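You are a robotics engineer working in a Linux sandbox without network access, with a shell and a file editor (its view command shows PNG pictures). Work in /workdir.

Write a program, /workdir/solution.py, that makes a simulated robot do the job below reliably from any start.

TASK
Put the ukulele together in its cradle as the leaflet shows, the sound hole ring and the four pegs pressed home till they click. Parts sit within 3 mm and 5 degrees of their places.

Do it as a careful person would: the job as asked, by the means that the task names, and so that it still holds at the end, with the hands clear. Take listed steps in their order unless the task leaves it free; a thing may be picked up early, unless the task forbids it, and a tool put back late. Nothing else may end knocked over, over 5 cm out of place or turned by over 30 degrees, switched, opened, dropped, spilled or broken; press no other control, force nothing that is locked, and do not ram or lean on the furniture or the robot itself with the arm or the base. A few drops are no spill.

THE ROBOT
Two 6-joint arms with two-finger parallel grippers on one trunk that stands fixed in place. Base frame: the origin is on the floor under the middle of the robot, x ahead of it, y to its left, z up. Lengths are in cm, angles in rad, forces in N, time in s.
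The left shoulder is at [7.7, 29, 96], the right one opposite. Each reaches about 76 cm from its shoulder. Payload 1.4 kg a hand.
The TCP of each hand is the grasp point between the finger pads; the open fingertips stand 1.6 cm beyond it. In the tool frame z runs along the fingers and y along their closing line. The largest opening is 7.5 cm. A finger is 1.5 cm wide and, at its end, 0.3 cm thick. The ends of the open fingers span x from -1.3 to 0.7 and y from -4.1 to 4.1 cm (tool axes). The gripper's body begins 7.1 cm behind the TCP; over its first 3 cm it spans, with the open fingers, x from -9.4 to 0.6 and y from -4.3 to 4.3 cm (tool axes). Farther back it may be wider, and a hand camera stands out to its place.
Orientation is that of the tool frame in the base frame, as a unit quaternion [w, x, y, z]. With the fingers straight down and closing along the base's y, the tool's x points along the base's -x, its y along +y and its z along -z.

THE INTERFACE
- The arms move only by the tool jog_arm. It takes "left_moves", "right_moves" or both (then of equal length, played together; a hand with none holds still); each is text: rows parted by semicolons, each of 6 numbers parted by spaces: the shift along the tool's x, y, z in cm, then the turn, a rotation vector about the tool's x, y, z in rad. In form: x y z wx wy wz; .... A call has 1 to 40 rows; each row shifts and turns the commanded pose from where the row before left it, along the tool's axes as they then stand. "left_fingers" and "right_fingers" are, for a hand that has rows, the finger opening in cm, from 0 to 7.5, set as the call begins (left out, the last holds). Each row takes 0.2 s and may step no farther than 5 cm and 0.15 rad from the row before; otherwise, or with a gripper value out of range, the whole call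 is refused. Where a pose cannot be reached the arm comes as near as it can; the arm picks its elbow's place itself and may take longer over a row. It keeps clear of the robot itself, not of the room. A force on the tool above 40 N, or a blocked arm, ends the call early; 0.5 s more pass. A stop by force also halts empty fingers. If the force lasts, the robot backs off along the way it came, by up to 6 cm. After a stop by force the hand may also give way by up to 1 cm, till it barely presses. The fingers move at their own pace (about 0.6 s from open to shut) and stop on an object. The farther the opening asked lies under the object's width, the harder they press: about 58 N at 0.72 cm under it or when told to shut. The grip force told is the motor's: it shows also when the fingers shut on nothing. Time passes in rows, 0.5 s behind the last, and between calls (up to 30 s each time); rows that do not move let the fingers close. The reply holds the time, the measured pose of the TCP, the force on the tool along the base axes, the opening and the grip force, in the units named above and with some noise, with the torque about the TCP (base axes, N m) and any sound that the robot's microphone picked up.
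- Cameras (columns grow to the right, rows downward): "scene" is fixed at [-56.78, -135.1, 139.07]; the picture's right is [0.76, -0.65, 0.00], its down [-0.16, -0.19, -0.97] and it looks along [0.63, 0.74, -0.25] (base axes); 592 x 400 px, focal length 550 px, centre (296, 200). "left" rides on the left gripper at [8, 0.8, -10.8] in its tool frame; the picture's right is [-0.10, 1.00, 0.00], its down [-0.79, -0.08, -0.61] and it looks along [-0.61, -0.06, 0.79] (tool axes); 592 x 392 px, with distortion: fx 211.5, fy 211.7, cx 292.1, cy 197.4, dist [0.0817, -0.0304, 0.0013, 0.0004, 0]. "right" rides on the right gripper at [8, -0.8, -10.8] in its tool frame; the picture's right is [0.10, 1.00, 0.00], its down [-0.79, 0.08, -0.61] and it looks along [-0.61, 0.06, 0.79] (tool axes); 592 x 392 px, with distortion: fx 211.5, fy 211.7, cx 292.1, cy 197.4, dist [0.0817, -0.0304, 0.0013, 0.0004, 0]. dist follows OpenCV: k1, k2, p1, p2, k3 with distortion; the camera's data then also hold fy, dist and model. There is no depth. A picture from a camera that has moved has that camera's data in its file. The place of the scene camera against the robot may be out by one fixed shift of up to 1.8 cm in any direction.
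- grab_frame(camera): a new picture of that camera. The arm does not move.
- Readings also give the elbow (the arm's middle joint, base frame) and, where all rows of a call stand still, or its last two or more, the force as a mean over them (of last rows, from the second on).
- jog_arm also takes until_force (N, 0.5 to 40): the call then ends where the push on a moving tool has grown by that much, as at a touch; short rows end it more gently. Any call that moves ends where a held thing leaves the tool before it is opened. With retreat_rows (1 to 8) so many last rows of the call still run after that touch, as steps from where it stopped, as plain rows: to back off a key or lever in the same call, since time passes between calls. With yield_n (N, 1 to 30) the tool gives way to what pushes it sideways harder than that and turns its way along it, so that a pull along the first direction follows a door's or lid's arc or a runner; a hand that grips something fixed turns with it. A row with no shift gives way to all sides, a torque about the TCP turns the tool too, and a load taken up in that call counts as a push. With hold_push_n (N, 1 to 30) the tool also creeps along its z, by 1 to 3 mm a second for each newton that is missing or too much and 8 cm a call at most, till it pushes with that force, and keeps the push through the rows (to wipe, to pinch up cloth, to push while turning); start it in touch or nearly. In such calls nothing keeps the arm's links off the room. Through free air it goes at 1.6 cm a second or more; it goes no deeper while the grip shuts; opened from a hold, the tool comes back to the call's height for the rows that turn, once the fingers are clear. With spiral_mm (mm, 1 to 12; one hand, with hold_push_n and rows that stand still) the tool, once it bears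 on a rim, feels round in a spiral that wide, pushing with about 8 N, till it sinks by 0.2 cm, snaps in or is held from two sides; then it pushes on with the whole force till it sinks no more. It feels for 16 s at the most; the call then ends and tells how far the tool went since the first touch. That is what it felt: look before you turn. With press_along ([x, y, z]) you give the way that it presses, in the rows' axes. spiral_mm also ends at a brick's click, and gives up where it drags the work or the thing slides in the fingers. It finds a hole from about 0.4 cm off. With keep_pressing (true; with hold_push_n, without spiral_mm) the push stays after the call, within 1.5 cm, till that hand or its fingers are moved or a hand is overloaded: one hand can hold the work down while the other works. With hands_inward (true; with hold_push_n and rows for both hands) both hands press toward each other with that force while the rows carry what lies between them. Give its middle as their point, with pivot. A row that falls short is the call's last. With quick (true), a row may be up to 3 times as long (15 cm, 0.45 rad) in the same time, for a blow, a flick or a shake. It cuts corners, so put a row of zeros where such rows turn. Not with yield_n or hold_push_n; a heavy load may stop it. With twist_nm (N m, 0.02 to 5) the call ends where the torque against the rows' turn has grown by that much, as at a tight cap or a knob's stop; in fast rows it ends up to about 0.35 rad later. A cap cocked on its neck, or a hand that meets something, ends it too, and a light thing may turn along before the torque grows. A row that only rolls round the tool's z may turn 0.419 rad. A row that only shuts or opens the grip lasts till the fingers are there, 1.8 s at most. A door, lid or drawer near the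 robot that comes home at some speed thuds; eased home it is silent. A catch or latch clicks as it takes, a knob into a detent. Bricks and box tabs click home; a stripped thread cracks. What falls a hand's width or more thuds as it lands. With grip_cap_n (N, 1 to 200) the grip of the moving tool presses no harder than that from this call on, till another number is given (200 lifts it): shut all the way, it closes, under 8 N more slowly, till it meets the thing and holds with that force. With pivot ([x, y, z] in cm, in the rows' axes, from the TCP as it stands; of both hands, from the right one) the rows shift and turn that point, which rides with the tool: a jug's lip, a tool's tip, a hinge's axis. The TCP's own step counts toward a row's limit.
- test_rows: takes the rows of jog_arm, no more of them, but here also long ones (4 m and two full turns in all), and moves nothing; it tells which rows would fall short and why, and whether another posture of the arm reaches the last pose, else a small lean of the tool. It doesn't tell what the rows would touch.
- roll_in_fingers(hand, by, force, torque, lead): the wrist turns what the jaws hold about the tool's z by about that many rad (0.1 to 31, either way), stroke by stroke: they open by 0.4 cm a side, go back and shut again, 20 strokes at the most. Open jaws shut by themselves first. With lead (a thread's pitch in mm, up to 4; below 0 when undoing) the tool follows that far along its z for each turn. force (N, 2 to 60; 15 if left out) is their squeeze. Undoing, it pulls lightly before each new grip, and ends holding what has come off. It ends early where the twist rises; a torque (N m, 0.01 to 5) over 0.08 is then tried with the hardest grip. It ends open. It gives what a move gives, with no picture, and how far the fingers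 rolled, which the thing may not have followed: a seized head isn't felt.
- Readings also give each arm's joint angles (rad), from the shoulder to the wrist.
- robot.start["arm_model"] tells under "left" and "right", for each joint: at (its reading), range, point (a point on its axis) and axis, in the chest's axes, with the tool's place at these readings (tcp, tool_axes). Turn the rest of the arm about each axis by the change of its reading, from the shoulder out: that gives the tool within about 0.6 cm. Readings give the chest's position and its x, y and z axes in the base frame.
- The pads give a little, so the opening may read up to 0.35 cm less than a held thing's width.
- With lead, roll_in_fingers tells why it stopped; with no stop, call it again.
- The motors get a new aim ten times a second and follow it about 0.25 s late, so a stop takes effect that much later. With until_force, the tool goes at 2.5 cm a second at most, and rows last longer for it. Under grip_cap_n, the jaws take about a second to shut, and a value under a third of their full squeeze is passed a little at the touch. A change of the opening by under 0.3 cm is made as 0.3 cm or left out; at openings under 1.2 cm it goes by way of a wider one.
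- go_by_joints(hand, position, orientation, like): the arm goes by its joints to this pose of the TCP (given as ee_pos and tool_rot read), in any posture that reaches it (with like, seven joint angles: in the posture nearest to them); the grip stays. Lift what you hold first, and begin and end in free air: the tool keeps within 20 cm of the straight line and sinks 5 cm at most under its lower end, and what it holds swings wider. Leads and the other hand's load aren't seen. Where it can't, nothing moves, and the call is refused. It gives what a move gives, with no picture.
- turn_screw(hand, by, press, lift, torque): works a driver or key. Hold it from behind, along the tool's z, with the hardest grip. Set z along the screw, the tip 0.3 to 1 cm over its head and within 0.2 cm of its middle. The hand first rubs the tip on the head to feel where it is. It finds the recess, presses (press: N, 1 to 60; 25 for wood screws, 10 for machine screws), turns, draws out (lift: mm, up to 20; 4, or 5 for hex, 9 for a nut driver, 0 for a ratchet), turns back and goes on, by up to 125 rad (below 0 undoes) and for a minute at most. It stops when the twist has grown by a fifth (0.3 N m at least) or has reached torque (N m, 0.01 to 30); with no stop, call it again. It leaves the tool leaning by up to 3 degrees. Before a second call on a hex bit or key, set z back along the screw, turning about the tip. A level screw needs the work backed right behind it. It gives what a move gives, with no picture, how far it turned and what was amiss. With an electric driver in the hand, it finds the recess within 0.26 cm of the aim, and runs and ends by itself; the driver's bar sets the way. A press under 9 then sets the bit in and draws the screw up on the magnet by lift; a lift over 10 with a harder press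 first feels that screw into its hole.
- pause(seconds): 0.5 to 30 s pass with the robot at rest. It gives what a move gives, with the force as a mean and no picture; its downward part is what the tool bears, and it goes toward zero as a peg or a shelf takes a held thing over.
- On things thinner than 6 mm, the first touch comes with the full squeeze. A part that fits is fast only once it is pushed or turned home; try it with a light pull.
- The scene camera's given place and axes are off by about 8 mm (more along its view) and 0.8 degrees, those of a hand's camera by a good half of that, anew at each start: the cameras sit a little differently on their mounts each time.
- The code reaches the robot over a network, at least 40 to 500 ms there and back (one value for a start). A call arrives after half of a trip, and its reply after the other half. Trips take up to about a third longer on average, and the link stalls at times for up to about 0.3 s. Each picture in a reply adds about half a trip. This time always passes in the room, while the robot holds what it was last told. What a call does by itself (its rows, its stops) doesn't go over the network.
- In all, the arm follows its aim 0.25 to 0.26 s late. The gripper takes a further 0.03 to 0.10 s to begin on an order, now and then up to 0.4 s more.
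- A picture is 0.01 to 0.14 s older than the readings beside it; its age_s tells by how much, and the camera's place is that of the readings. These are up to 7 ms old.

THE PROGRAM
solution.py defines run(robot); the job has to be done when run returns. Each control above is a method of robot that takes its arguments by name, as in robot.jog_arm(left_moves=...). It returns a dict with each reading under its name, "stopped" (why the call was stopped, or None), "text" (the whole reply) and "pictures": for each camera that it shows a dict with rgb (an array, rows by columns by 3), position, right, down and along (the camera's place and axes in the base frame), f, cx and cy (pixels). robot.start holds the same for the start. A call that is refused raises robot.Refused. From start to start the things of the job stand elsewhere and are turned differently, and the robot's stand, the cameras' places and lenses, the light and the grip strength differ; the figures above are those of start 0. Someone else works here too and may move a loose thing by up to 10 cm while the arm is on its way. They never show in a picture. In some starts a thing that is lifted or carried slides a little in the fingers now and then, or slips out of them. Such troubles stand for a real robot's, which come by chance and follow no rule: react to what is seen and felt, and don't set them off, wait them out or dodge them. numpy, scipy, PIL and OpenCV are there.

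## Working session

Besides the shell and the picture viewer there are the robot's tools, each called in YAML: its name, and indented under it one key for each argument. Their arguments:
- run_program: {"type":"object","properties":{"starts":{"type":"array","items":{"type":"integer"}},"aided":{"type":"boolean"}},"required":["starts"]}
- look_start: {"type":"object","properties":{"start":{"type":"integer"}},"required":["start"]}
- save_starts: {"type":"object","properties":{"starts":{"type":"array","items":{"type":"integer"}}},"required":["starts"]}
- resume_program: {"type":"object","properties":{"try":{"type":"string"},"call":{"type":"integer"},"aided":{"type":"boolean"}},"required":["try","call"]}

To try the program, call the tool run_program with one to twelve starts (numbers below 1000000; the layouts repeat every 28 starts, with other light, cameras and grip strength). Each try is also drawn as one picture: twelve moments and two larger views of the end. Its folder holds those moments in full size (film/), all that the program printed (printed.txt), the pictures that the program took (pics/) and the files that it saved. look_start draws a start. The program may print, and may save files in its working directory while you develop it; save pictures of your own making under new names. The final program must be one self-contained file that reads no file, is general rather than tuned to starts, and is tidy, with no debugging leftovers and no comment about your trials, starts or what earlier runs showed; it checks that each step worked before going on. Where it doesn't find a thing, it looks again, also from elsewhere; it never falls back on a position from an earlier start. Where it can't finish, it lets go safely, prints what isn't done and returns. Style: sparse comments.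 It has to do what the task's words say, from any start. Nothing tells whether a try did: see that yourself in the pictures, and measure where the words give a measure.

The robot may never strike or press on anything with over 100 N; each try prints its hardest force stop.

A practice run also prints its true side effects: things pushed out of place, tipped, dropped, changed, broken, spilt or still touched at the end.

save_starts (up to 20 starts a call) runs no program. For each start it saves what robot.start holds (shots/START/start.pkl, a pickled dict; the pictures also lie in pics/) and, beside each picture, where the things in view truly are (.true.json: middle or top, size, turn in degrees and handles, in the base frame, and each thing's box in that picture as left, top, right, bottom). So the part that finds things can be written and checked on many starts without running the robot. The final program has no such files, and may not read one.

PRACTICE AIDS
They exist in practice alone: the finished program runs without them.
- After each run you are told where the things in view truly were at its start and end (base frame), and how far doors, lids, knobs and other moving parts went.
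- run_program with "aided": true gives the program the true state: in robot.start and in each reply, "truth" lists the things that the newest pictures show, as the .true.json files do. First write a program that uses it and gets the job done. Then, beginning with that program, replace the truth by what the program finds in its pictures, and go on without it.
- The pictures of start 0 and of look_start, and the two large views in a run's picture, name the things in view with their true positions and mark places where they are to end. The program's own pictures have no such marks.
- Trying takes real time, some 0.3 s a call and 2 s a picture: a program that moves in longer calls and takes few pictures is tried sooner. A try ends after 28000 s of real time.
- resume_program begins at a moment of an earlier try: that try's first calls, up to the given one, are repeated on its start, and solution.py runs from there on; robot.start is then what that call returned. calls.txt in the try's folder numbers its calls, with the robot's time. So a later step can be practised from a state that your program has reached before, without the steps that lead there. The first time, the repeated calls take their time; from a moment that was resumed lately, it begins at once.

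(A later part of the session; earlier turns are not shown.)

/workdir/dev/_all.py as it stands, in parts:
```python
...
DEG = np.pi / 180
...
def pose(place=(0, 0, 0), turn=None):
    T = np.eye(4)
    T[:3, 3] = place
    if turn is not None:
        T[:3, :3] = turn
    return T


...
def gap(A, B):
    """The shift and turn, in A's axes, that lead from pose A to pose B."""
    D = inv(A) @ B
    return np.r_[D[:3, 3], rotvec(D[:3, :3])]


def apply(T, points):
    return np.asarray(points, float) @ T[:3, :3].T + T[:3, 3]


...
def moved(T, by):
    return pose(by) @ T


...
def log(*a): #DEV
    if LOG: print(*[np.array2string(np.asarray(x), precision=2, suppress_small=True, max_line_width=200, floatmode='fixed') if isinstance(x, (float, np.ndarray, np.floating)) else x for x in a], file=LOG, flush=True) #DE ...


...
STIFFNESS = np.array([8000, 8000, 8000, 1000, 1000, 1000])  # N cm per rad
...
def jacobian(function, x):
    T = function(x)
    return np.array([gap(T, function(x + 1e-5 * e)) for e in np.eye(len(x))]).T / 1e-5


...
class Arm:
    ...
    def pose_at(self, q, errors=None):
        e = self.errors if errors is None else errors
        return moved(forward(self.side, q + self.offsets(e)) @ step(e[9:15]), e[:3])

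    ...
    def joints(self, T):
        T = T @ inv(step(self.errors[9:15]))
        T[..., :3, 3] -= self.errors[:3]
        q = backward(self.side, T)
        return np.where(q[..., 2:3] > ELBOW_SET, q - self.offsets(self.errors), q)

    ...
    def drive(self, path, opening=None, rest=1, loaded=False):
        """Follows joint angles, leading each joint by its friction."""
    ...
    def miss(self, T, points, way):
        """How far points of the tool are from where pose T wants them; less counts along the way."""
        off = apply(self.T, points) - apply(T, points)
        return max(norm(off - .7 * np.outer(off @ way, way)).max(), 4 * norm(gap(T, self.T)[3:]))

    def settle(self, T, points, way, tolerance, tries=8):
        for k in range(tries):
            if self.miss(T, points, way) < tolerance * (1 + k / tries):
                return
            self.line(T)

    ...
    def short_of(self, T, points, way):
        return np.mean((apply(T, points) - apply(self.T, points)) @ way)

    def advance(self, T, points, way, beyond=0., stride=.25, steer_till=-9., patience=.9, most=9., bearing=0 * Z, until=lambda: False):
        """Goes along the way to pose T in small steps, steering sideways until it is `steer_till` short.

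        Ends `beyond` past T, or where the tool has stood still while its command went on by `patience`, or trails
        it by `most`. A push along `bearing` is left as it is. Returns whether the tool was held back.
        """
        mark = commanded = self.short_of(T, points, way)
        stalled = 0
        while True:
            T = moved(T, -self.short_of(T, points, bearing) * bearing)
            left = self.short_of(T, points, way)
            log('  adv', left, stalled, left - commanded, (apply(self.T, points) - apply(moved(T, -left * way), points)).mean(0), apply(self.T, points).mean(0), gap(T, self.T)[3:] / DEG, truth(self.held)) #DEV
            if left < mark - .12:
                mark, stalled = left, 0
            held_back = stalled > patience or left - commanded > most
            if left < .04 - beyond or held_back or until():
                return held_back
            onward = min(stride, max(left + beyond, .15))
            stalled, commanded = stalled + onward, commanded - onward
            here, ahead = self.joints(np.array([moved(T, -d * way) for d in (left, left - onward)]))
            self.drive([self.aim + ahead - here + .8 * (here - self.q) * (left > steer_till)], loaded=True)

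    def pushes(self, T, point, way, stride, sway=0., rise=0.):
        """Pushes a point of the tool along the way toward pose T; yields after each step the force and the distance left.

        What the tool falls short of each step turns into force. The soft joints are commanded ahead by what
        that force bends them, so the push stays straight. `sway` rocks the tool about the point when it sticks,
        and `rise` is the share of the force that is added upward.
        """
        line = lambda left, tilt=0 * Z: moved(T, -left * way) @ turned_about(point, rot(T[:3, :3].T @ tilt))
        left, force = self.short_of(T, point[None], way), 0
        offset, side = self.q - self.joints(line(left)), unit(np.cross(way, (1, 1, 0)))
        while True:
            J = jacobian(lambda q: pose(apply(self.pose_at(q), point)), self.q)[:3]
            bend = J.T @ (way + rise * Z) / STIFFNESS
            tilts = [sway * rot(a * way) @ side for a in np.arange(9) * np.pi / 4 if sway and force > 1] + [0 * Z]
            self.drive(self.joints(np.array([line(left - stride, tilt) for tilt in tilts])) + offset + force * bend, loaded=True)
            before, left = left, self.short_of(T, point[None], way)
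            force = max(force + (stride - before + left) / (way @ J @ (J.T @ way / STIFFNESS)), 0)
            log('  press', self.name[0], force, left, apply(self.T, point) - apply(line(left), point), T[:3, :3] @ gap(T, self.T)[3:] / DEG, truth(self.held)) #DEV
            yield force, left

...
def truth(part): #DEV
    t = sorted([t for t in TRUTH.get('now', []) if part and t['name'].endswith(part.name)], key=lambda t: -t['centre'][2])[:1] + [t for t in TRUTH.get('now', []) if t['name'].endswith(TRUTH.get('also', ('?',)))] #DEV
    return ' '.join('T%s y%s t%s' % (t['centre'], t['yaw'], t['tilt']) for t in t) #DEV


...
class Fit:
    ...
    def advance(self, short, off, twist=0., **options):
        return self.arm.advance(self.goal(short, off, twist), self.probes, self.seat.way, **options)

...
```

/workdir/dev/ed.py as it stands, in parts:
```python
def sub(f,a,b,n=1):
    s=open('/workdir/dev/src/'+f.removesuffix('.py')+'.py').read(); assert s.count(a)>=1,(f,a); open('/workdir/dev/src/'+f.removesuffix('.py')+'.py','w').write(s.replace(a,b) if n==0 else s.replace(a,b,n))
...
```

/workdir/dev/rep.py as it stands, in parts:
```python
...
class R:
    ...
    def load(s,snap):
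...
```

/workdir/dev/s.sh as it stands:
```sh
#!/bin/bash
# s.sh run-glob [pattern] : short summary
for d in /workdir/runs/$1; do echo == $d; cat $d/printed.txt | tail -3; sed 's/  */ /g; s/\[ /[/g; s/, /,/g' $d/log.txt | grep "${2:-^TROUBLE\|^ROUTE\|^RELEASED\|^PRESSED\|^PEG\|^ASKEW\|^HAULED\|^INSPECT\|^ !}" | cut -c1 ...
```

```bash
cd /workdir/dev; ./s.sh '041_start*' '^wobble\|^insert peg\|^PEG\|^SQUEEZE\|^ squeeze' 120 | cut -c1-130; grep -h '^CONFIRM nut' ../runs/0[34]*/log.txt | sed 's/  */ /g; s/\[ /[/g; s/, /,/g' | awk '{print $3,$4,$5,$6,"d",$10,$11,$12,$13,$14,$18,$19,$20,$21}' | tail -70
```

```text
== /workdir/runs/041_start18
insert peg 0 0 3.07 [0.00 -0.02 -0.09] [-3.07 0.01 -0.03 1.47] T[42.7,-25.7,79.5] y-95.0 t90 T[47.7,-19.2,78.6] y-94.0 t
wobble 1.50 3.18 [0.00 -0.02 -0.11] T[42.6,-25.8,79.6] y-94.0 t89 T[47.7,-19.3,78.7] y-94.0 t0
wobble 2.50 3.03 [-0.00 0.02 0.01] T[42.7,-25.8,79.7] y-94.0 t90 T[47.7,-19.3,78.7] y-95.0 t0
wobble 3.50 3.04 [-0.00 0.01 -0.07] T[42.7,-25.7,79.7] y-95.0 t90 T[47.7,-19.3,78.7] y-95.0 t0
wobble 1.50 3.06 [0.00 0.00 0.02] T[42.8,-25.8,79.9] y-95.0 t89 T[47.8,-19.3,78.8] y-94.0 t1
wobble 2.50 3.03 [-0.00 0.01 -0.06] T[42.9,-25.8,79.8] y-95.0 t89 T[47.9,-19.3,78.8] y-94.0 t1
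wobble 3.50 3.06 [-0.00 0.04 -0.02] T[43.0,-25.7,80.0] y-95.0 t90 T[48.0,-19.3,78.9] y-94.0 t1
wobble 1.50 2.16 [-0.00 0.01 0.04] T[44.0,-25.9,80.0] y-94.0 t90 T[48.0,-19.3,79.0] y-94.0 t1
SQUEEZE 0.60 right (1,np.float64(0.0),-0.3) 6.23
 squeeze 5.67 0 [-0.02 0.03 -0.23 -0.07 -0.02 -0.35] T[44.0,-25.8,79.5] y-95.0 t91 T[47.8,-19.2,78.7] y-95.0 t1
 squeeze 5.25 0 [-0.01 0.01 -0.24 -0.09 0.01 -0.39] T[44.4,-25.8,79.5] y-95.0 t91 T[47.7,-19.2,78.7] y-95.0 t1
 squeeze 4.83 0 [-0.02 -0.10 -0.25 0.28 -0.03 -0.34] T[44.7,-25.9,79.5] y-95.0 t91 T[47.7,-19.2,78.7] y-95.0 t1
 squeeze 4.41 0 [-0.01 -0.05 -0.25 0.13 0.03 -0.50] T[45.2,-25.9,79.5] y-95.0 t91 T[47.7,-19.2,78.7] y-95.0 t1
 squeeze 4.13 0 [-0.03 -0.11 -0.19 0.06 -0.03 -0.32] T[45.4,-25.9,79.5] y-95.0 t91 T[47.7,-19.2,78.6] y-95.0 t1
PEG True T[45.4,-25.9,79.5] y-95.0 t91 T[47.7,-19.2,78.6] y-95.0 t1
insert peg 0 0 2.96 [0.00 0.02 -0.20] [-2.96 0.06 -0.11 1.73] T[45.6,-26.0,79.4] y-94.0 t91 T[47.8,-19.3,78.5] y-95.0 t1
wobble 1.50 2.95 [-0.00 0.00 -0.07] T[42.6,-30.0,79.7] y-95.0 t89 T[47.8,-19.4,78.7] y-94.0 t0
wobble 2.50 2.19 [0.00 -0.02 -0.06] T[45.7,-26.0,79.7] y-94.0 t90 T[47.9,-19.4,78.8] y-94.0 t0
SQUEEZE 0.30 right (1,np.float64(0.0),0) 6.24
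 squeeze 5.67 0 [0.07 0.01 -0.13 0.02 0.13 -0.12] T[45.6,-26.0,79.5] y-95.0 t90 T[47.8,-19.3,78.7] y-95.0 t1
 squeeze 5.28 0 [0.06 -0.03 -0.16 0.13 0.13 -0.12] T[45.5,-26.0,79.5] y-95.0 t91 T[47.7,-19.3,78.7] y-95.0 t1
 squeeze 4.87 0 [0.06 -0.11 -0.18 0.50 0.12 -0.24] T[45.4,-26.0,79.5] y-95.0 t91 T[47.7,-19.3,78.7] y-95.0 t1
 squeeze 4.44 0 [0.07 -0.11 -0.12 0.33 0.15 -0.13] T[45.4,-26.0,79.4] y-95.0 t91 T[47.7,-19.3,78.6] y-95.0 t1
 squeeze 4.13 0 [0.06 -0.15 -0.10 0.42 0.12 -0.13] T[45.4,-26.0,79.4] y-95.0 t91 T[47.6,-19.3,78.6] y-95.0 t1
PEG True T[45.4,-26.0,79.4] y-95.0 t91 T[47.6,-19.3,78.6] y-95.0 t1
== /workdir/runs/041_start4
The ukulele is put together.
insert peg 0 0 2.88 [-0.00 0.00 -0.11] [-2.88 0.05 -0.08 0.84] T[43.2,-15.7,79.6] y-96.0 t90 T[48.4,-9.4,78.7] y-95.0 t0
wobble 1.50 2.87 [-0.00 0.04 -0.10] T[43.3,-15.7,79.6] y-96.0 t89 T[48.4,-9.4,78.7] y-95.0 t0
wobble 2.50 2.87 [-0.00 0.06 -0.10] T[43.3,-15.7,79.7] y-96.0 t89 T[48.4,-9.4,78.7] y-95.0 t0
wobble 3.50 2.84 [-0.00 0.05 -0.16] T[43.6,-15.8,79.8] y-96.0 t90 T[48.6,-9.4,78.8] y-95.0 t1
wobble 1.50 2.10 [-0.00 0.03 -0.07] T[44.4,-15.7,80.2] y-96.0 t90 T[48.7,-9.4,79.1] y-95.0 t2
SQUEEZE 0.60 right (-1,np.float64(0.0),0.3) 6.34
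 squeeze 5.73 0 [-0.03 -0.12 -0.31 0.10 0.25 -0.18] T[44.5,-15.8,79.5] y-96.0 t91 T[48.4,-9.3,78.7] y-96.0 t1
 squeeze 5.31 0 [-0.06 -0.08 -0.30 0.03 0.23 -0.27] T[44.9,-15.8,79.6] y-96.0 t91 T[48.4,-9.3,78.7] y-96.0 t1
 squeeze 4.89 0 [-0.08 -0.03 -0.23 -0.00 0.17 -0.37] T[45.2,-15.8,79.5] y-96.0 t91 T[48.3,-9.3,78.7] y-96.0 t1
 squeeze 4.47 0 [-0.09 0.03 -0.25 -0.24 0.16 -0.23] T[45.6,-15.9,79.5] y-96.0 t91 T[48.3,-9.3,78.7] y-96.0 t1
 squeeze 4.14 0 [-0.09 0.05 -0.25 -0.18 0.00 -0.37] T[45.9,-15.9,79.5] y-96.0 t91 T[48.2,-9.3,78.6] y-96.0 t1
PEG True T[45.9,-15.9,79.5] y-96.0 t91 T[48.2,-9.3,78.6] y-96.0 t1
insert peg 0 0 2.83 [-0.00 0.01 -0.07] [-2.83 0.04 0.05 1.96] T[43.1,-19.9,79.7] y-96.0 t88 T[48.4,-9.4,78.7] y-95.0 t0
wobble 1.50 2.05 [-0.00 0.00 -0.07] T[46.2,-16.0,79.5] y-95.0 t90 T[48.4,-9.3,78.6] y-95.0 t0
SQUEEZE 0.30 right (-1,np.float64(0.0),0) 6.10
 squeeze 5.75 0 [-0.08 -0.04 -0.00 0.75 -0.44 0.64] T[46.1,-16.0,79.5] y-95.0 t91 T[48.4,-9.4,78.6] y-95.0 t1
 squeeze 5.33 0 [-0.10 0.02 -0.01 0.52 -0.56 0.65] T[46.1,-16.0,79.4] y-96.0 t91 T[48.4,-9.3,78.6] y-96.0 t1
 squeeze 4.91 0 [-0.09 0.00 -0.06 0.55 -0.50 0.71] T[46.1,-16.0,79.5] y-96.0 t91 T[48.4,-9.3,78.6] y-96.0 t1
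 squeeze 4.49 0 [-0.12 -0.01 -0.08 0.31 -0.69 0.71] T[46.1,-16.0,79.5] y-96.0 t91 T[48.4,-9.3,78.7] y-96.0 t1
 squeeze 4.16 0 [-0.09 0.02 -0.04 0.26 -0.62 0.85] T[46.1,-16.0,79.4] y-96.0 t91 T[48.4,-9.3,78.6] y-96.0 t1
PEG True T[46.1,-16.0,79.4] y-96.0 t91 T[48.4,-9.3,78.6] y-96.0 t1
insert peg 0 0 2.95 [-0.00 0.04 -0.12] [-2.95 -0.16 -0.02 2.49] T[45.5,-15.9,79.6] y-97.0 t90 T[48.0,-9.3,78.7] y-97.0 t
wobble 1.50 2.97 [-0.00 0.02 -0.12] T[44.7,-15.8,79.6] y-98.0 t90 T[47.3,-9.3,78.7] y-98.0 t0
wobble 2.50 3.00 [-0.00 0.01 -0.09] T[44.0,-20.0,80.0] y-98.0 t90 T[47.2,-9.3,78.9] y-98.0 t1
wobble 3.50 3.01 [0.00 0.04 -0.05] T[43.7,-19.9,80.6] y-99.0 t90 T[47.0,-9.2,79.3] y-99.0 t2
wobble 1.50 2.85 [0.00 0.04 -0.05] T[49.6,-18.7,80.7] y80.0 t88 T[46.7,-9.2,79.3] y-99.0 t2
wobble 2.50 2.73 [0.00 0.02 -0.05] T[42.7,-19.6,81.0] y-101.0 t91 T[46.3,-9.1,79.6] y-101.0 t2
wobble 3.50 2.70 [0.00 0.03 0.02] T[48.7,-18.6,81.3] y79.0 t88 T[46.2,-9.1,79.8] y-101.0 t3
wobble 1.50 2.63 [-0.00 0.01 0.07] T[48.5,-18.6,81.4] y79.0 t87 T[46.1,-9.0,79.9] y-101.0 t3
wobble 2.50 2.00 [-0.00 0.00 0.15] T[47.7,-18.5,81.0] y78.0 t88 T[45.9,-9.0,79.7] y-102.0 t2
SQUEEZE 0.44 right (1,np.float64(-7.5),0) 5.63
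 squeeze 5.88 0 [0.01 -0.34 0.45 0.95 -0.12 0.14] T[49.4,-18.6,79.6] y82.0 t89 T[47.3,-9.3,78.6] y-98.0 t0
 squeeze 5.48 0 [0.05 -0.35 0.44 0.89 -0.04 0.15] T[49.0,-18.6,79.6] y82.0 t89 T[47.3,-9.3,78.6] y-98.0 t0
 squeeze 5.08 0 [0.07 -0.32 0.43 0.88 0.08 0.10] T[44.7,-15.8,79.6] y-99.0 t90 T[47.3,-9.3,78.7] y-98.0 t0
 squeeze 4.68 0 [0.08 -0.29 0.43 0.74 0.09 0.01] T[44.7,-15.8,79.6] y-99.0 t90 T[47.3,-9.3,78.7] y-98.0 t0
 squeeze 4.28 0 [0.07 -0.34 0.41 0.87 0.10 0.02] T[44.7,-15.8,79.6] y-98.0 t90 T[47.4,-9.3,78.7] y-98.0 t0
PEG True T[44.7,-15.8,79.6] y-98.0 t90 T[47.4,-9.3,78.7] y-98.0 t0
insert peg 0 0 2.89 [-0.00 -0.00 0.02] [-2.89 0.03 0.13 1.77] T[50.0,-23.0,80.0] y81.0 t87 T[47.4,-9.3,78.8] y-98.0 t1
wobble 1.50 2.76 [-0.00 -0.02 0.12] T[49.7,-22.9,80.9] y81.0 t87 T[47.3,-9.3,79.3] y-98.0 t2
wobble 2.50 2.74 [-0.00 -0.01 -0.03] T[49.1,-22.9,80.4] y81.0 t88 T[46.9,-9.3,79.1] y-99.0 t1
wobble 3.50 2.95 [-0.00 -0.03 0.00] T[49.0,-22.8,81.0] y81.0 t90 T[46.7,-9.2,79.5] y-100.0 t3
wobble 1.50 2.92 [-0.01 -0.08 0.11] T[48.8,-22.8,81.2] y81.0 t89 T[46.6,-9.1,79.6] y-100.0 t3
wobble 2.50 2.87 [-0.00 -0.05 0.02] T[48.5,-22.7,81.2] y81.0 t89 T[46.4,-9.1,79.7] y-100.0 t3
wobble 3.50 2.78 [-0.00 -0.04 0.09] T[48.2,-22.7,81.4] y80.0 t88 T[46.3,-9.1,79.8] y-100.0 t3
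wobble 1.50 2.73 [-0.00 -0.04 0.08] T[48.0,-22.7,81.3] y80.0 t89 T[46.2,-9.1,79.8] y-101.0 t2
wobble 2.50 2.67 [-0.01 -0.07 0.17] T[47.7,-22.7,81.3] y78.0 t88 T[46.1,-9.0,79.8] y-101.0 t2
wobble 3.50 2.66 [-0.00 -0.02 0.05] T[47.4,-22.7,81.1] y78.0 t88 T[45.9,-9.0,79.7] y-102.0 t2
SQUEEZE 0.65 right (-1,np.float64(0.0),0.3) 6.04
wobble 1.50 2.82 [-0.00 -0.03 0.03] T[49.2,-22.9,80.3] y80.0 t89 T[46.9,-9.2,79.1] y-99.0 t1
wobble 2.50 2.84 [-0.00 -0.04 0.15] T[49.0,-22.9,80.9] y81.0 t90 T[46.7,-9.2,79.4] y-99.0 t2
wobble 3.50 2.75 [-0.01 -0.08 0.19] T[48.3,-22.7,80.9] y80.0 t90 T[46.4,-9.1,79.5] y-100.0 t2
wobble 1.50 2.01 [-0.00 -0.03 0.12] T[47.7,-22.7,81.2] y79.0 t90 T[46.4,-9.1,79.7] y-100.0 t2
SQUEEZE 0.64 right (-1,np.float64(0.0),0.3) 5.82
 squeeze 5.73 0 [-0.10 -0.13 0.37 0.06 0.78 0.33] T[44.6,-15.9,79.3] y-98.0 t89 T[47.2,-9.3,78.6] y-98.0 t2
 squeeze 5.31 0 [-0.10 -0.12 0.30 0.03 0.82 0.32] T[44.6,-15.9,79.3] y-98.0 t89 T[47.2,-9.3,78.6] y-98.0 t2
 squeeze 4.91 0 [-0.10 -0.11 0.28 -0.02 0.86 0.35] T[44.7,-15.9,79.3] y-98.0 t89 T[47.2,-9.3,78.6] y-98.0 t2
 squeeze 4.49 0 [-0.12 -0.10 0.26 -0.12 0.82 0.36] T[44.7,-15.9,79.3] y-98.0 t89 T[47.2,-9.4,78.6] y-98.0 t2
 squeeze 4.16 0 [-0.14 -0.06 0.26 -0.21 0.71 0.15] T[44.7,-15.9,79.3] y-98.0 t89 T[47.3,-9.4,78.7] y-98.0 t2
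PEG True T[44.7,-15.9,79.3] y-98.0 t89 T[47.3,-9.4,78.7] y-98.0 t2
0.91 40 0.75 1.00 d T[51.8,-17.3,80.8] y88.0 t0 T[52.1,-13.5,78.7] y-92.0    
0.63 54 0.81 1.00 d T[52.3,-27.8,80.8] y-92.0 t0 T[52.5,-23.9,78.7] y-92.0    
0.57 35 0.85 0.99 d T[48.1,-7.4,81.1] y-89.0 t0 T[48.1,-3.2,78.7] y-90.0    
0.97 38 1.12 0.99 d T[48.1,-7.4,81.1] y-89.0 t0 T[48.1,-3.2,78.7] y-90.0    
0.95 38 0.76 0.99 d T[47.8,-7.0,80.8] y-90.0 t0 T[48.2,-3.1,78.7] y-90.0    
0.94 37 0.80 0.98 d T[47.8,-7.0,80.8] y-90.0 t0 T[48.2,-3.1,78.7] y-90.0    
0.99 61 0.98 1.00 d T[47.8,-7.1,81.0] y-91.0 t21 T[47.8,-3.2,78.7] y-91.0    
0.49 49 1.03 1.00 d T[52.0,-12.9,81.0] y86.0 t49 T[52.4,-8.9,78.7] y-93.0    
0.72 31 0.85 0.96 d T[52.0,-12.9,81.0] y86.0 t49 T[52.4,-8.9,78.7] y-93.0    
0.88 76 0.85 0.95 d 15.86 [0.03 -0.06 0.04 5.28] T[51.7,-12.3,80.8] y-89.0 t0 T[51.6,-8.4,78.7]
0.99 33 0.85 0.96 d 18.45 [0.01 -0.06 0.06 5.51] T[51.7,-12.3,80.8] y-89.0 t0 T[51.6,-8.4,78.7]
0.84 54 0.90 0.83 d 15.22 [0.23 -0.03 -0.02 9.75] T[52.9,-17.4,80.8] y88.0 t0 T[52.4,-13.5,78.7]
0.74 39 0.86 0.96 d 16.06 [0.19 -0.05 0.13 4.05] T[52.9,-17.4,80.8] y88.0 t0 T[52.4,-13.5,78.7]
0.97 41 0.83 0.92 d 21.84 [0.04 0.01 -0.05 3.13] T[52.3,-17.4,80.8] y89.0 t0 T[52.4,-13.6,78.7]
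0.85 52 0.78 0.97 d 13.59 [-0.04 -0.05 0.10 4.18] T[52.3,-17.4,80.8] y89.0 t0 T[52.4,-13.6,78.7]
0.95 60 0.96 0.97 d 14.79 [-0.06 -0.10 -0.26 2.67] T[52.5,-22.1,80.8] y-90.0 t0 T[52.6,-18.2,78.7]
0.96 42 0.85 0.92 d 15.94 [-0.14 -0.08 -0.02 1.38] T[52.5,-22.1,80.8] y-90.0 t0 T[52.6,-18.2,78.7]
0.68 56 1.11 0.97 d 23.19 [0.10 0.08 -0.01 10.11] T[47.8,-12.7,81.0] y84.0 t22 T[48.2,-8.8,78.7]
0.66 53 0.93 1.00 d 15.07 [0.00 -0.02 0.25 17.97] T[47.8,-12.7,81.0] y84.0 t22 T[48.2,-8.8,78.7]
0.98 52 1.03 0.63 d 13.97 [0.04 0.00 0.11 10.05] T[47.8,-12.7,81.0] y84.0 t22 T[48.2,-8.8,78.7]
0.97 28 0.99 0.78 d 18.51 [0.04 -0.01 0.11 11.05] T[47.8,-12.7,81.0] y84.0 t22 T[48.2,-8.8,78.7]
0.88 37 1.06 0.99 d 17.15 [0.19 0.07 0.03 8.01] T[47.9,-12.7,81.0] y85.0 t27 T[48.2,-8.8,78.7]
0.58 27 0.97 0.97 d 20.08 [0.12 -0.00 0.16 12.08] T[47.9,-12.7,81.0] y85.0 t27 T[48.2,-8.8,78.7]
0.65 73 1.10 0.90 d 16.49 [0.19 0.05 -0.09 14.32] T[47.9,-12.7,81.0] y85.0 t27 T[48.2,-8.8,78.7]
0.79 47 0.99 1.00 d 18.49 [0.09 -0.04 0.22 21.87] T[47.9,-12.7,81.0] y85.0 t27 T[48.2,-8.8,78.7]
0.98 52 1.05 0.50 d 14.46 [0.21 0.06 -0.01 2.16] T[47.6,-12.5,80.8] y-96.0 t0 T[48.0,-8.6,78.7]
0.94 21 0.92 0.66 d 19.82 [0.24 0.01 -0.05 1.91] T[47.6,-12.5,80.8] y-96.0 t0 T[48.0,-8.6,78.7]
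0.96 55 0.98 1.00 d 14.90 [0.03 -0.02 -0.07 0.37] T[47.5,-12.6,80.7] y-95.0 t0 T[47.9,-8.7,78.7]
0.90 31 1.08 0.90 d 19.46 [-0.02 -0.04 0.04 1.46] T[47.5,-12.6,80.7] y-95.0 t0 T[47.9,-8.7,78.7]
0.58 83 0.96 0.99 d 14.36 [0.07 0.10 -0.10 3.72] T[46.7,-22.7,81.0] y-96.0 t25 T[47.1,-18.9,78.7]
0.77 48 0.97 1.00 d 16.79 [-0.05 -0.04 0.25 16.54] T[46.7,-22.7,81.0] y-96.0 t25 T[47.1,-18.9,78.7]
0.62 81 0.95 0.93 d 14.24 [0.14 0.04 -0.03 13.66] T[46.7,-22.7,81.0] y-96.0 t25 T[47.1,-18.9,78.7]
0.54 22 0.97 0.82 d 18.10 [0.18 0.03 -0.10 14.90] T[46.7,-22.7,81.0] y-96.0 t25 T[47.1,-18.9,78.7]
0.58 82 0.89 0.98 d 15.03 [-0.11 -0.04 0.15 2.17] T[46.6,-22.7,80.8] y-96.0 t0 T[47.0,-18.9,78.7]
0.69 37 0.97 0.90 d 15.97 [-0.06 -0.04 0.02 3.89] T[46.6,-22.7,80.8] y-96.0 t0 T[47.0,-18.9,78.7]
0.91 41 0.89 0.94 d 21.92 [0.03 -0.07 -0.08 7.79] T[48.5,-23.0,80.8] y-95.0 t0 T[48.8,-19.1,78.7]
0.98 44 0.78 0.94 d 13.75 [0.01 -0.07 -0.02 5.47] T[48.5,-23.0,80.8] y-95.0 t0 T[48.8,-19.1,78.7]
0.92 54 0.85 0.97 d 15.90 [-0.27 -0.01 -0.06 2.31] T[47.7,-23.2,80.8] y-96.0 t0 T[48.3,-19.3,78.7]
0.96 35 0.85 0.98 d 17.76 [-0.28 -0.03 -0.01 4.80] T[47.7,-23.2,80.8] y-96.0 t0 T[48.3,-19.3,78.7]
0.92 62 0.85 0.92 d 21.38 [0.03 -0.06 -0.09 9.01] T[48.1,-23.2,80.8] y-95.0 t0 T[48.4,-19.3,78.7]
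0.72 24 0.95 0.86 d 16.54 [0.02 -0.05 -0.06 8.58] T[48.1,-23.2,80.8] y-95.0 t0 T[48.4,-19.3,78.7]
0.78 84 0.89 1.00 d 13.03 [-0.16 -0.07 0.25 6.84] T[48.1,-23.2,80.8] y-95.0 t0 T[48.4,-19.3,78.7]
0.80 38 0.87 0.92 d 15.59 [-0.05 -0.08 0.05 6.38] T[48.1,-23.2,80.8] y-95.0 t0 T[48.4,-19.3,78.7]
0.92 31 1.01 0.99 d 22.25 [0.12 0.10 -0.02 4.84] T[49.7,-8.2,81.0] y-95.0 t23 T[50.0,-4.3,78.7]
0.48 49 0.91 0.97 d 13.62 [0.05 0.00 0.13 10.45] T[49.7,-8.2,81.0] y-95.0 t23 T[50.0,-4.3,78.7]
0.99 33 1.15 0.96 d 19.88 [0.08 0.08 0.11 10.16] T[49.7,-8.2,81.0] y-95.0 t23 T[50.0,-4.3,78.7]
0.90 41 1.14 0.94 d 13.16 [0.12 0.05 0.12 9.44] T[49.7,-8.2,81.0] y-95.0 t23 T[50.0,-4.3,78.7]
0.82 54 1.03 0.93 d 22.08 [0.12 0.06 -0.00 14.11] T[48.1,-18.5,81.0] y-97.0 t23 T[48.5,-14.7,78.7]
0.43 31 0.98 0.80 d 13.77 [0.24 0.07 -0.19 13.50] T[48.1,-18.5,81.0] y-97.0 t23 T[48.5,-14.7,78.7]
0.95 50 1.07 0.94 d 20.57 [0.07 0.05 0.09 12.81] T[48.1,-18.5,81.0] y-97.0 t23 T[48.5,-14.7,78.7]
0.86 42 0.95 0.99 d 14.14 [0.05 0.02 0.18 12.51] T[48.1,-18.5,81.0] y-97.0 t23 T[48.5,-14.7,78.7]
0.87 44 0.85 0.99 d 20.33 [0.05 -0.12 -0.13 5.87] T[46.9,-23.1,80.8] y-96.0 t0 T[47.3,-19.2,78.7]
0.87 33 0.89 0.76 d 15.19 [0.06 -0.09 -0.12 6.85] T[46.9,-23.1,80.8] y-96.0 t0 T[47.3,-19.2,78.7]
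0.69 34 0.56 0.95 d 22.60 [-0.00 -0.01 -0.04 3.74] T[50.7,-13.8,76.7] y-97.0 t90 T[47.7,-9.6,78.7]
0.62 55 0.45 1.00 d 13.13 [0.03 -0.03 -0.07 8.42] T[50.7,-13.8,76.7] y-97.0 t90 T[47.7,-9.6,78.7]
0.62 48 0.58 0.97 d 14.64 [0.09 0.00 -0.08 6.15] T[50.6,-13.7,76.7] y-97.0 t90 T[47.3,-9.4,78.7]
0.49 16 0.50 0.84 d 19.45 [0.21 0.09 -0.30 6.40] T[47.3,-9.4,78.7] y-98.0 t0 
0.57 48 0.60 0.94 d 16.12 [0.03 -0.06 0.04 4.77] T[50.6,-13.7,76.7] y-97.0 t90 T[47.3,-9.4,78.7]
0.51 34 0.43 0.86 d 17.81 [0.06 -0.09 -0.01 6.92] T[47.3,-9.4,78.7] y-98.0 t0 
```

```bash
cd /workdir/dev; cat > /tmp/a.py <<'E'
import pickle
D=pickle.load(open('/workdir/runs/041_start18/dumps.pkl','rb'))
last=None
for d in D:
    if d['snap']>88:
        s=[(t['name'][-4:],t['centre'],t['yaw'],t['tilt']) for t in d['truth'] if t['name'].endswith(('nut','neck'))]
        if len(s)>1 and s!=last: print(d['snap'],s); last=s
E
python /tmp/a.py | tail -22;  f=/workdir/runs/041_start18/log.txt; grep -n 'snap 1[345]\|^SQUEEZE\|^PEG\|^ROUTE\|^TROUBLE' $f | tail -42 | cut -c1-80 | tr '\n' ';'; echo; n=$(grep -n '^RELEASED neck False' $f | head -1 | cut -d: -f1); sed -n "$n,$((n+130))p" $f | sed 's/  */ /g; s/\[ /[/g; s/, /,/g' | grep -B1 '^ press l 0\.[0-9]\|PRESSED' | cut -c1-150 | head -40
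```

```text
89 [('neck', [47.3, -19.2, 78.7], -96.0, 0), (' nut', [46.9, -23.1, 80.8], -96.0, 0)]
119 [('neck', [47.4, -19.2, 78.7], -96.0, 0), (' nut', [47.0, -23.1, 80.8], -96.0, 0)]
120 [('neck', [47.4, -19.2, 78.7], -95.0, 0), (' nut', [47.0, -23.1, 80.8], -95.0, 0)]
129 [('neck', [47.4, -19.2, 78.7], -95.0, 0), (' nut', [47.1, -23.1, 80.8], -95.0, 0)]
134 [('neck', [47.7, -19.2, 78.6], -94.0, 0), (' nut', [47.4, -23.1, 80.7], -94.0, 0)]
135 [('neck', [47.7, -19.3, 78.7], -94.0, 0), (' nut', [47.4, -23.1, 80.7], -94.0, 0)]
136 [('neck', [47.7, -19.3, 78.7], -95.0, 0), (' nut', [47.6, -23.2, 80.8], -95.0, 0)]
137 [('neck', [47.7, -19.3, 78.7], -95.0, 0), (' nut', [47.9, -23.2, 80.8], -95.0, 0)]
138 [('neck', [47.8, -19.3, 78.8], -94.0, 1), (' nut', [48.1, -23.2, 81.0], -94.0, 1)]
139 [('neck', [47.9, -19.3, 78.8], -94.0, 1), (' nut', [48.4, -23.2, 80.9], -94.0, 1)]
140 [('neck', [48.0, -19.3, 78.9], -94.0, 1), (' nut', [48.7, -23.2, 81.1], -94.0, 1)]
141 [('neck', [48.0, -19.3, 79.0], -94.0, 1), (' nut', [49.3, -23.2, 81.2], -94.0, 1)]
142 [('neck', [47.8, -19.3, 78.7], -95.0, 0), (' nut', [49.0, -23.3, 80.8], -95.0, 0)]
145 [('neck', [47.6, -19.3, 78.7], -96.0, 0), (' nut', [48.8, -23.3, 80.8], -95.0, 0)]
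150 [('neck', [47.8, -19.3, 78.5], -95.0, 1), (' nut', [48.9, -23.3, 80.6], -94.0, 1)]
151 [('neck', [47.8, -19.4, 78.7], -94.0, 0), (' nut', [49.0, -23.3, 80.8], -94.0, 0)]
152 [('neck', [47.9, -19.4, 78.8], -94.0, 0), (' nut', [49.1, -23.3, 80.9], -94.0, 0)]
153 [('neck', [47.8, -19.4, 78.7], -94.0, 0), (' nut', [48.9, -23.3, 80.8], -94.0, 0)]
156 [('neck', [47.8, -19.3, 78.7], -95.0, 0), (' nut', [48.9, -23.3, 80.8], -94.0, 0)]
1751:ROUTE peg 0.22 right lean/tilt [-15.00   0.00] [-6.61  0.00  1.30] [ -7.09 ;1768:TROUBLE fill the peg was missed;1769:ROUTE peg 0.11 right lean/tilt [-15.00   0.00] [-6.61  0.00  1.30] [ -3.15 ;1784:TROUBLE fill the peg was missed;1785:ROUTE peg 0.15 right lean/tilt [0.00 0.00] [-6.43  0.00  1.20] [  1.48 -48.;1790:  snap 130;1799:  snap 131;1803:  snap 132;1806:  snap 133;1829:  snap 134;1839:  snap 135;1849:  snap 136;1859:  snap 137;1869:  snap 138;1879:  snap 139;1889:  snap 140;1900:  snap 141;1904:  snap 142;1905:SQUEEZE 0.60 right (1, np.float64(0.0), -0.3) 6.23;1908:  snap 143;1910:  snap 144;1929:PEG True T[45.4, -25.9, 79.5] y-95.0 t91 T[47.7, -19.2, 78.6] y-95.0 t1;1932:ROUTE peg 0.00 right lean/tilt [0.00 0.00] [-6.43  0.00  1.20] [  5.67 -47.;1935:  snap 145;1937:  snap 146;1946:  snap 147;1950:  snap 148;1953:  snap 149;1978:  snap 150;1988:  snap 151;1999:  snap 152;2003:  snap 153;2004:SQUEEZE 0.30 right (1, np.float64(0.0), 0) 6.24;2007:  snap 154;2009:  snap 155;2025:PEG True T[45.4, -26.0, 79.4] y-95.0 t91 T[47.6, -19.3, 78.6] y-95.0 t1;2031:  snap 156;2035:  snap 157;2039:  snap 158;2043:  snap 159;2045:ROUTE peg 0.95 right lean/tilt [-30.00   0.00] [-5.80  0.00  1.30] [ -7.01 ;2059:TROUBLE fill the peg was missed;
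 adv 0.12 0.60 0.50 [0.13 0.00 0.00] [0.16 -11.27 5.70] [-0.29 -0.58 -0.10] T[47.0,-19.7,78.7] y-96.0 t0
 press l 0.86 0.18 [0.21 -0.05 0.00] [-0.44 -1.13 0.26] T[47.0,-19.7,78.7] y-96.0 t0
--
 press l 12.50 -0.13 [0.07 0.12 0.00] [-0.07 -0.33 0.33] T[46.9,-19.7,78.7] y-97.0 t0
PRESSED neck [0.66 0.26 0.37] T[46.9,-19.7,78.7] y-97.0 t0 T[46.9,-19.7,78.7] y-97.0 t0
--
 adv 0.13 0.60 0.78 [0.16 -0.15 -0.00] [0.33 -11.54 5.62] [-0.05 -0.52 -0.00] T[46.9,-19.7,78.7] y-97.0 t0
 press l 0.84 0.24 [0.30 -0.28 -0.00] [-0.62 -0.87 0.51] T[46.9,-19.7,78.7] y-97.0 t0
--
 press l 12.25 -0.10 [0.03 -0.16 0.00] [-0.05 -0.51 0.41] T[46.9,-19.7,78.7] y-97.0 t0
PRESSED neck [0.69 -0.68 0.68] T[46.9,-19.7,78.7] y-97.0 t0 T[46.9,-19.7,78.7] y-97.0 t0
--
 adv 0.41 0.60 0.82 [0.31 -0.05 0.00] [0.64 -11.62 5.69] [-0.04 -0.64 0.03] T[46.9,-19.7,78.7] y-97.0 t0
 press l 0.84 0.51 [0.57 -0.14 -0.00] [-0.45 -1.18 0.11] T[46.9,-19.7,78.7] y-97.0 t0
--
 press l 12.09 0.16 [0.31 0.06 0.00] [-0.17 -0.64 0.02] T[46.9,-19.7,78.7] y-97.0 t0
PRESSED neck [1.42 -0.40 0.62] T[46.9,-19.7,78.7] y-97.0 t0 T[46.9,-19.7,78.7] y-97.0 t0
--
 adv 0.38 0.60 0.96 [0.14 0.00 0.00] [0.53 -11.67 5.64] [-0.10 -0.37 0.02] T[46.9,-19.7,78.7] y-97.0 t0
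 press l 0.88 0.51 [0.44 0.11 0.00] [-0.59 -1.15 -0.15] T[46.9,-19.7,78.7] y-97.0 t0
```

```bash
cd /workdir/dev; cp -r src src_041; cat ed.py; cat > /tmp/e.py <<'E'
from ed import sub, between
sub('d_arm','''    def advance(self, T, points, way, beyond=0., stride=.25, steer_till=-9., patience=.9, most=9., bearing=0 * Z, until=lambda: False):
        """Goes along the way to pose T in small steps, steering sideways until it is `steer_till` short.

        Ends `beyond` past T, or where the tool has stood still while its command went on by `patience`, or trails
        it by `most`. A push along `bearing` is left as it is. Returns whether the tool was held back.
        """
        mark = commanded = self.short_of(T, points, way)
        stalled = 0
        while True:
            T = moved(T, -self.short_of(T, points, bearing) * bearing)
            left''','''    def advance(self, T, points, way, beyond=0., stride=.25, patience=.9, most=9.):
        """Goes along the way to pose T in small steps, steering sideways.

        Ends `beyond` past T, or where the tool has stood still while its command went on by `patience`, or trails
        it by `most`. Returns whether the tool was held back.
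        """
        mark = commanded = self.short_of(T, points, way)
        stalled = 0
        while True:
            left''')
sub('d_arm','''            if left < .04 - beyond or held_back or until():''','''            if left < .04 - beyond or held_back:''')
sub('d_arm','''.8 * (here - self.q) * (left > steer_till)], loaded=True)
''','''.8 * (here - self.q)], loaded=True)

    def bend(self, point, way, also=0 * Z):
        """How the soft joints bend under 1 N along the way (and `also`) at a point of the tool, and how far that gives."""
        J = jacobian(lambda q: pose(apply(self.pose_at(q), point)), self.q)[:3]
        return J.T @ (way + also) / STIFFNESS, way @ J @ (J.T @ way / STIFFNESS)

    def sag(self, point, way):
        return np.divide(*self.bend(point, way))

    def bear(self, point, depth):
        """Leaves a point of the tool no load but a downward one, which would sink it so deep in free air."""
        self.drive([self.q + depth * self.sag(point, -Z)], loaded=True)

    def wipe(self, T, point, way, depth, most, steer, until):
        """Slides a point of the tool along the way to pose T, bearing on whatever is below. Returns whether it was caught."""
        left, lag, offset = self.short_of(T, point, way), 0, None
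        while left > .04 and lag < most and not until():
            T = moved(T, -self.short_of(T, point, Z) * Z)
            here, ahead = self.joints(np.array([moved(T, -d * way) for d in (left, left - .15)]))
            offset = self.q - here if offset is None or not steer else offset
            offset = offset + steer * (here - self.q)
            self.drive([ahead + offset + lag * self.sag(point, way) + depth * self.sag(point, -Z)], loaded=True)
            before, left = left, self.short_of(T, point, way)
            lag = max(lag + .15 - before + left, 0)
            log('  wip', left, lag, apply(self.T, point) - apply(moved(T, -left * way), point), apply(self.T, point), gap(T, self.T)[3:] / DEG, truth(self.held)) #DEV
        return lag >= most
''')
sub('d_arm','''            J = jacobian(lambda q: pose(apply(self.pose_at(q), point)), self.q)[:3]
            bend = J.T @ (way + rise * Z) / STIFFNESS
''','''            bend, give = self.bend(point, way, rise * Z)
''')
sub('d_arm','''(way @ J @ (J.T @ way / STIFFNESS)), 0)''','''give, 0)''')
sub('d_arm','''            if self.miss(T, points, way) < tolerance * (1 + k / tries):
                return
''','''            log('  settle', k, self.miss(T, points, way)) #DEV
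            if self.miss(T, points, way) < tolerance * (1 + k / tries):
                return
''')
E
PYTHONPATH=. python /tmp/e.py; grep -n "steer_till\|until\|bearing" src/*.py | cut -c1-160
```

```text
def sub(f,a,b,n=1):
    s=open('/workdir/dev/src/'+f.removesuffix('.py')+'.py').read(); assert s.count(a)>=1,(f,a); open('/workdir/dev/src/'+f.removesuffix('.py')+'.py','w').write(s.replace(a,b) if n==0 else s.replace(a,b,n))
def between(f,a,b,new):
    s=open('/workdir/dev/src/'+f.removesuffix('.py')+'.py').read(); i=s.index(a); j=s.index(b,i) if b else len(s); open('/workdir/dev/src/'+f.removesuffix('.py')+'.py','w').write(s[:i]+new+s[j:])
src/d_arm.py:249:    def wipe(self, T, point, way, depth, most, steer, until):
src/d_arm.py:250:        """Slides a point of the tool along the way to pose T, bearing on whatever is below. Returns whether it was caught."""
src/d_arm.py:252:        while left > .04 and lag < most and not until():
src/i_hands.py:51:    def wipe(self, way, beyond, most, until=lambda: False):
src/i_hands.py:53:        self.arm.advance(self.goal(0, beyond * way), self.probes, way, stride=.15, steer_till=9, most=most, bearing=-Z, until=until)
src/i_hands.py:55:    def twist(self, angles, until=lambda: False):
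src/i_hands.py:59:                if until():
src/i_hands.py:186:        fit.advance(0, fit.off(), stride=.2, steer_till=9, most=.4, until=entered)
src/i_hands.py:200:        fit.advance(0, off, stride=.2, steer_till=.5, patience=.55)
src/i_hands.py:211:            caught = arm.advance(T, fit.probes, way, stride=.13, patience=1.1, bearing=-Z, until=dropped)
src/i_hands.py:234:        fit.advance(-.1, fit.off(), stride=.2, steer_till=9, most=.3)
```

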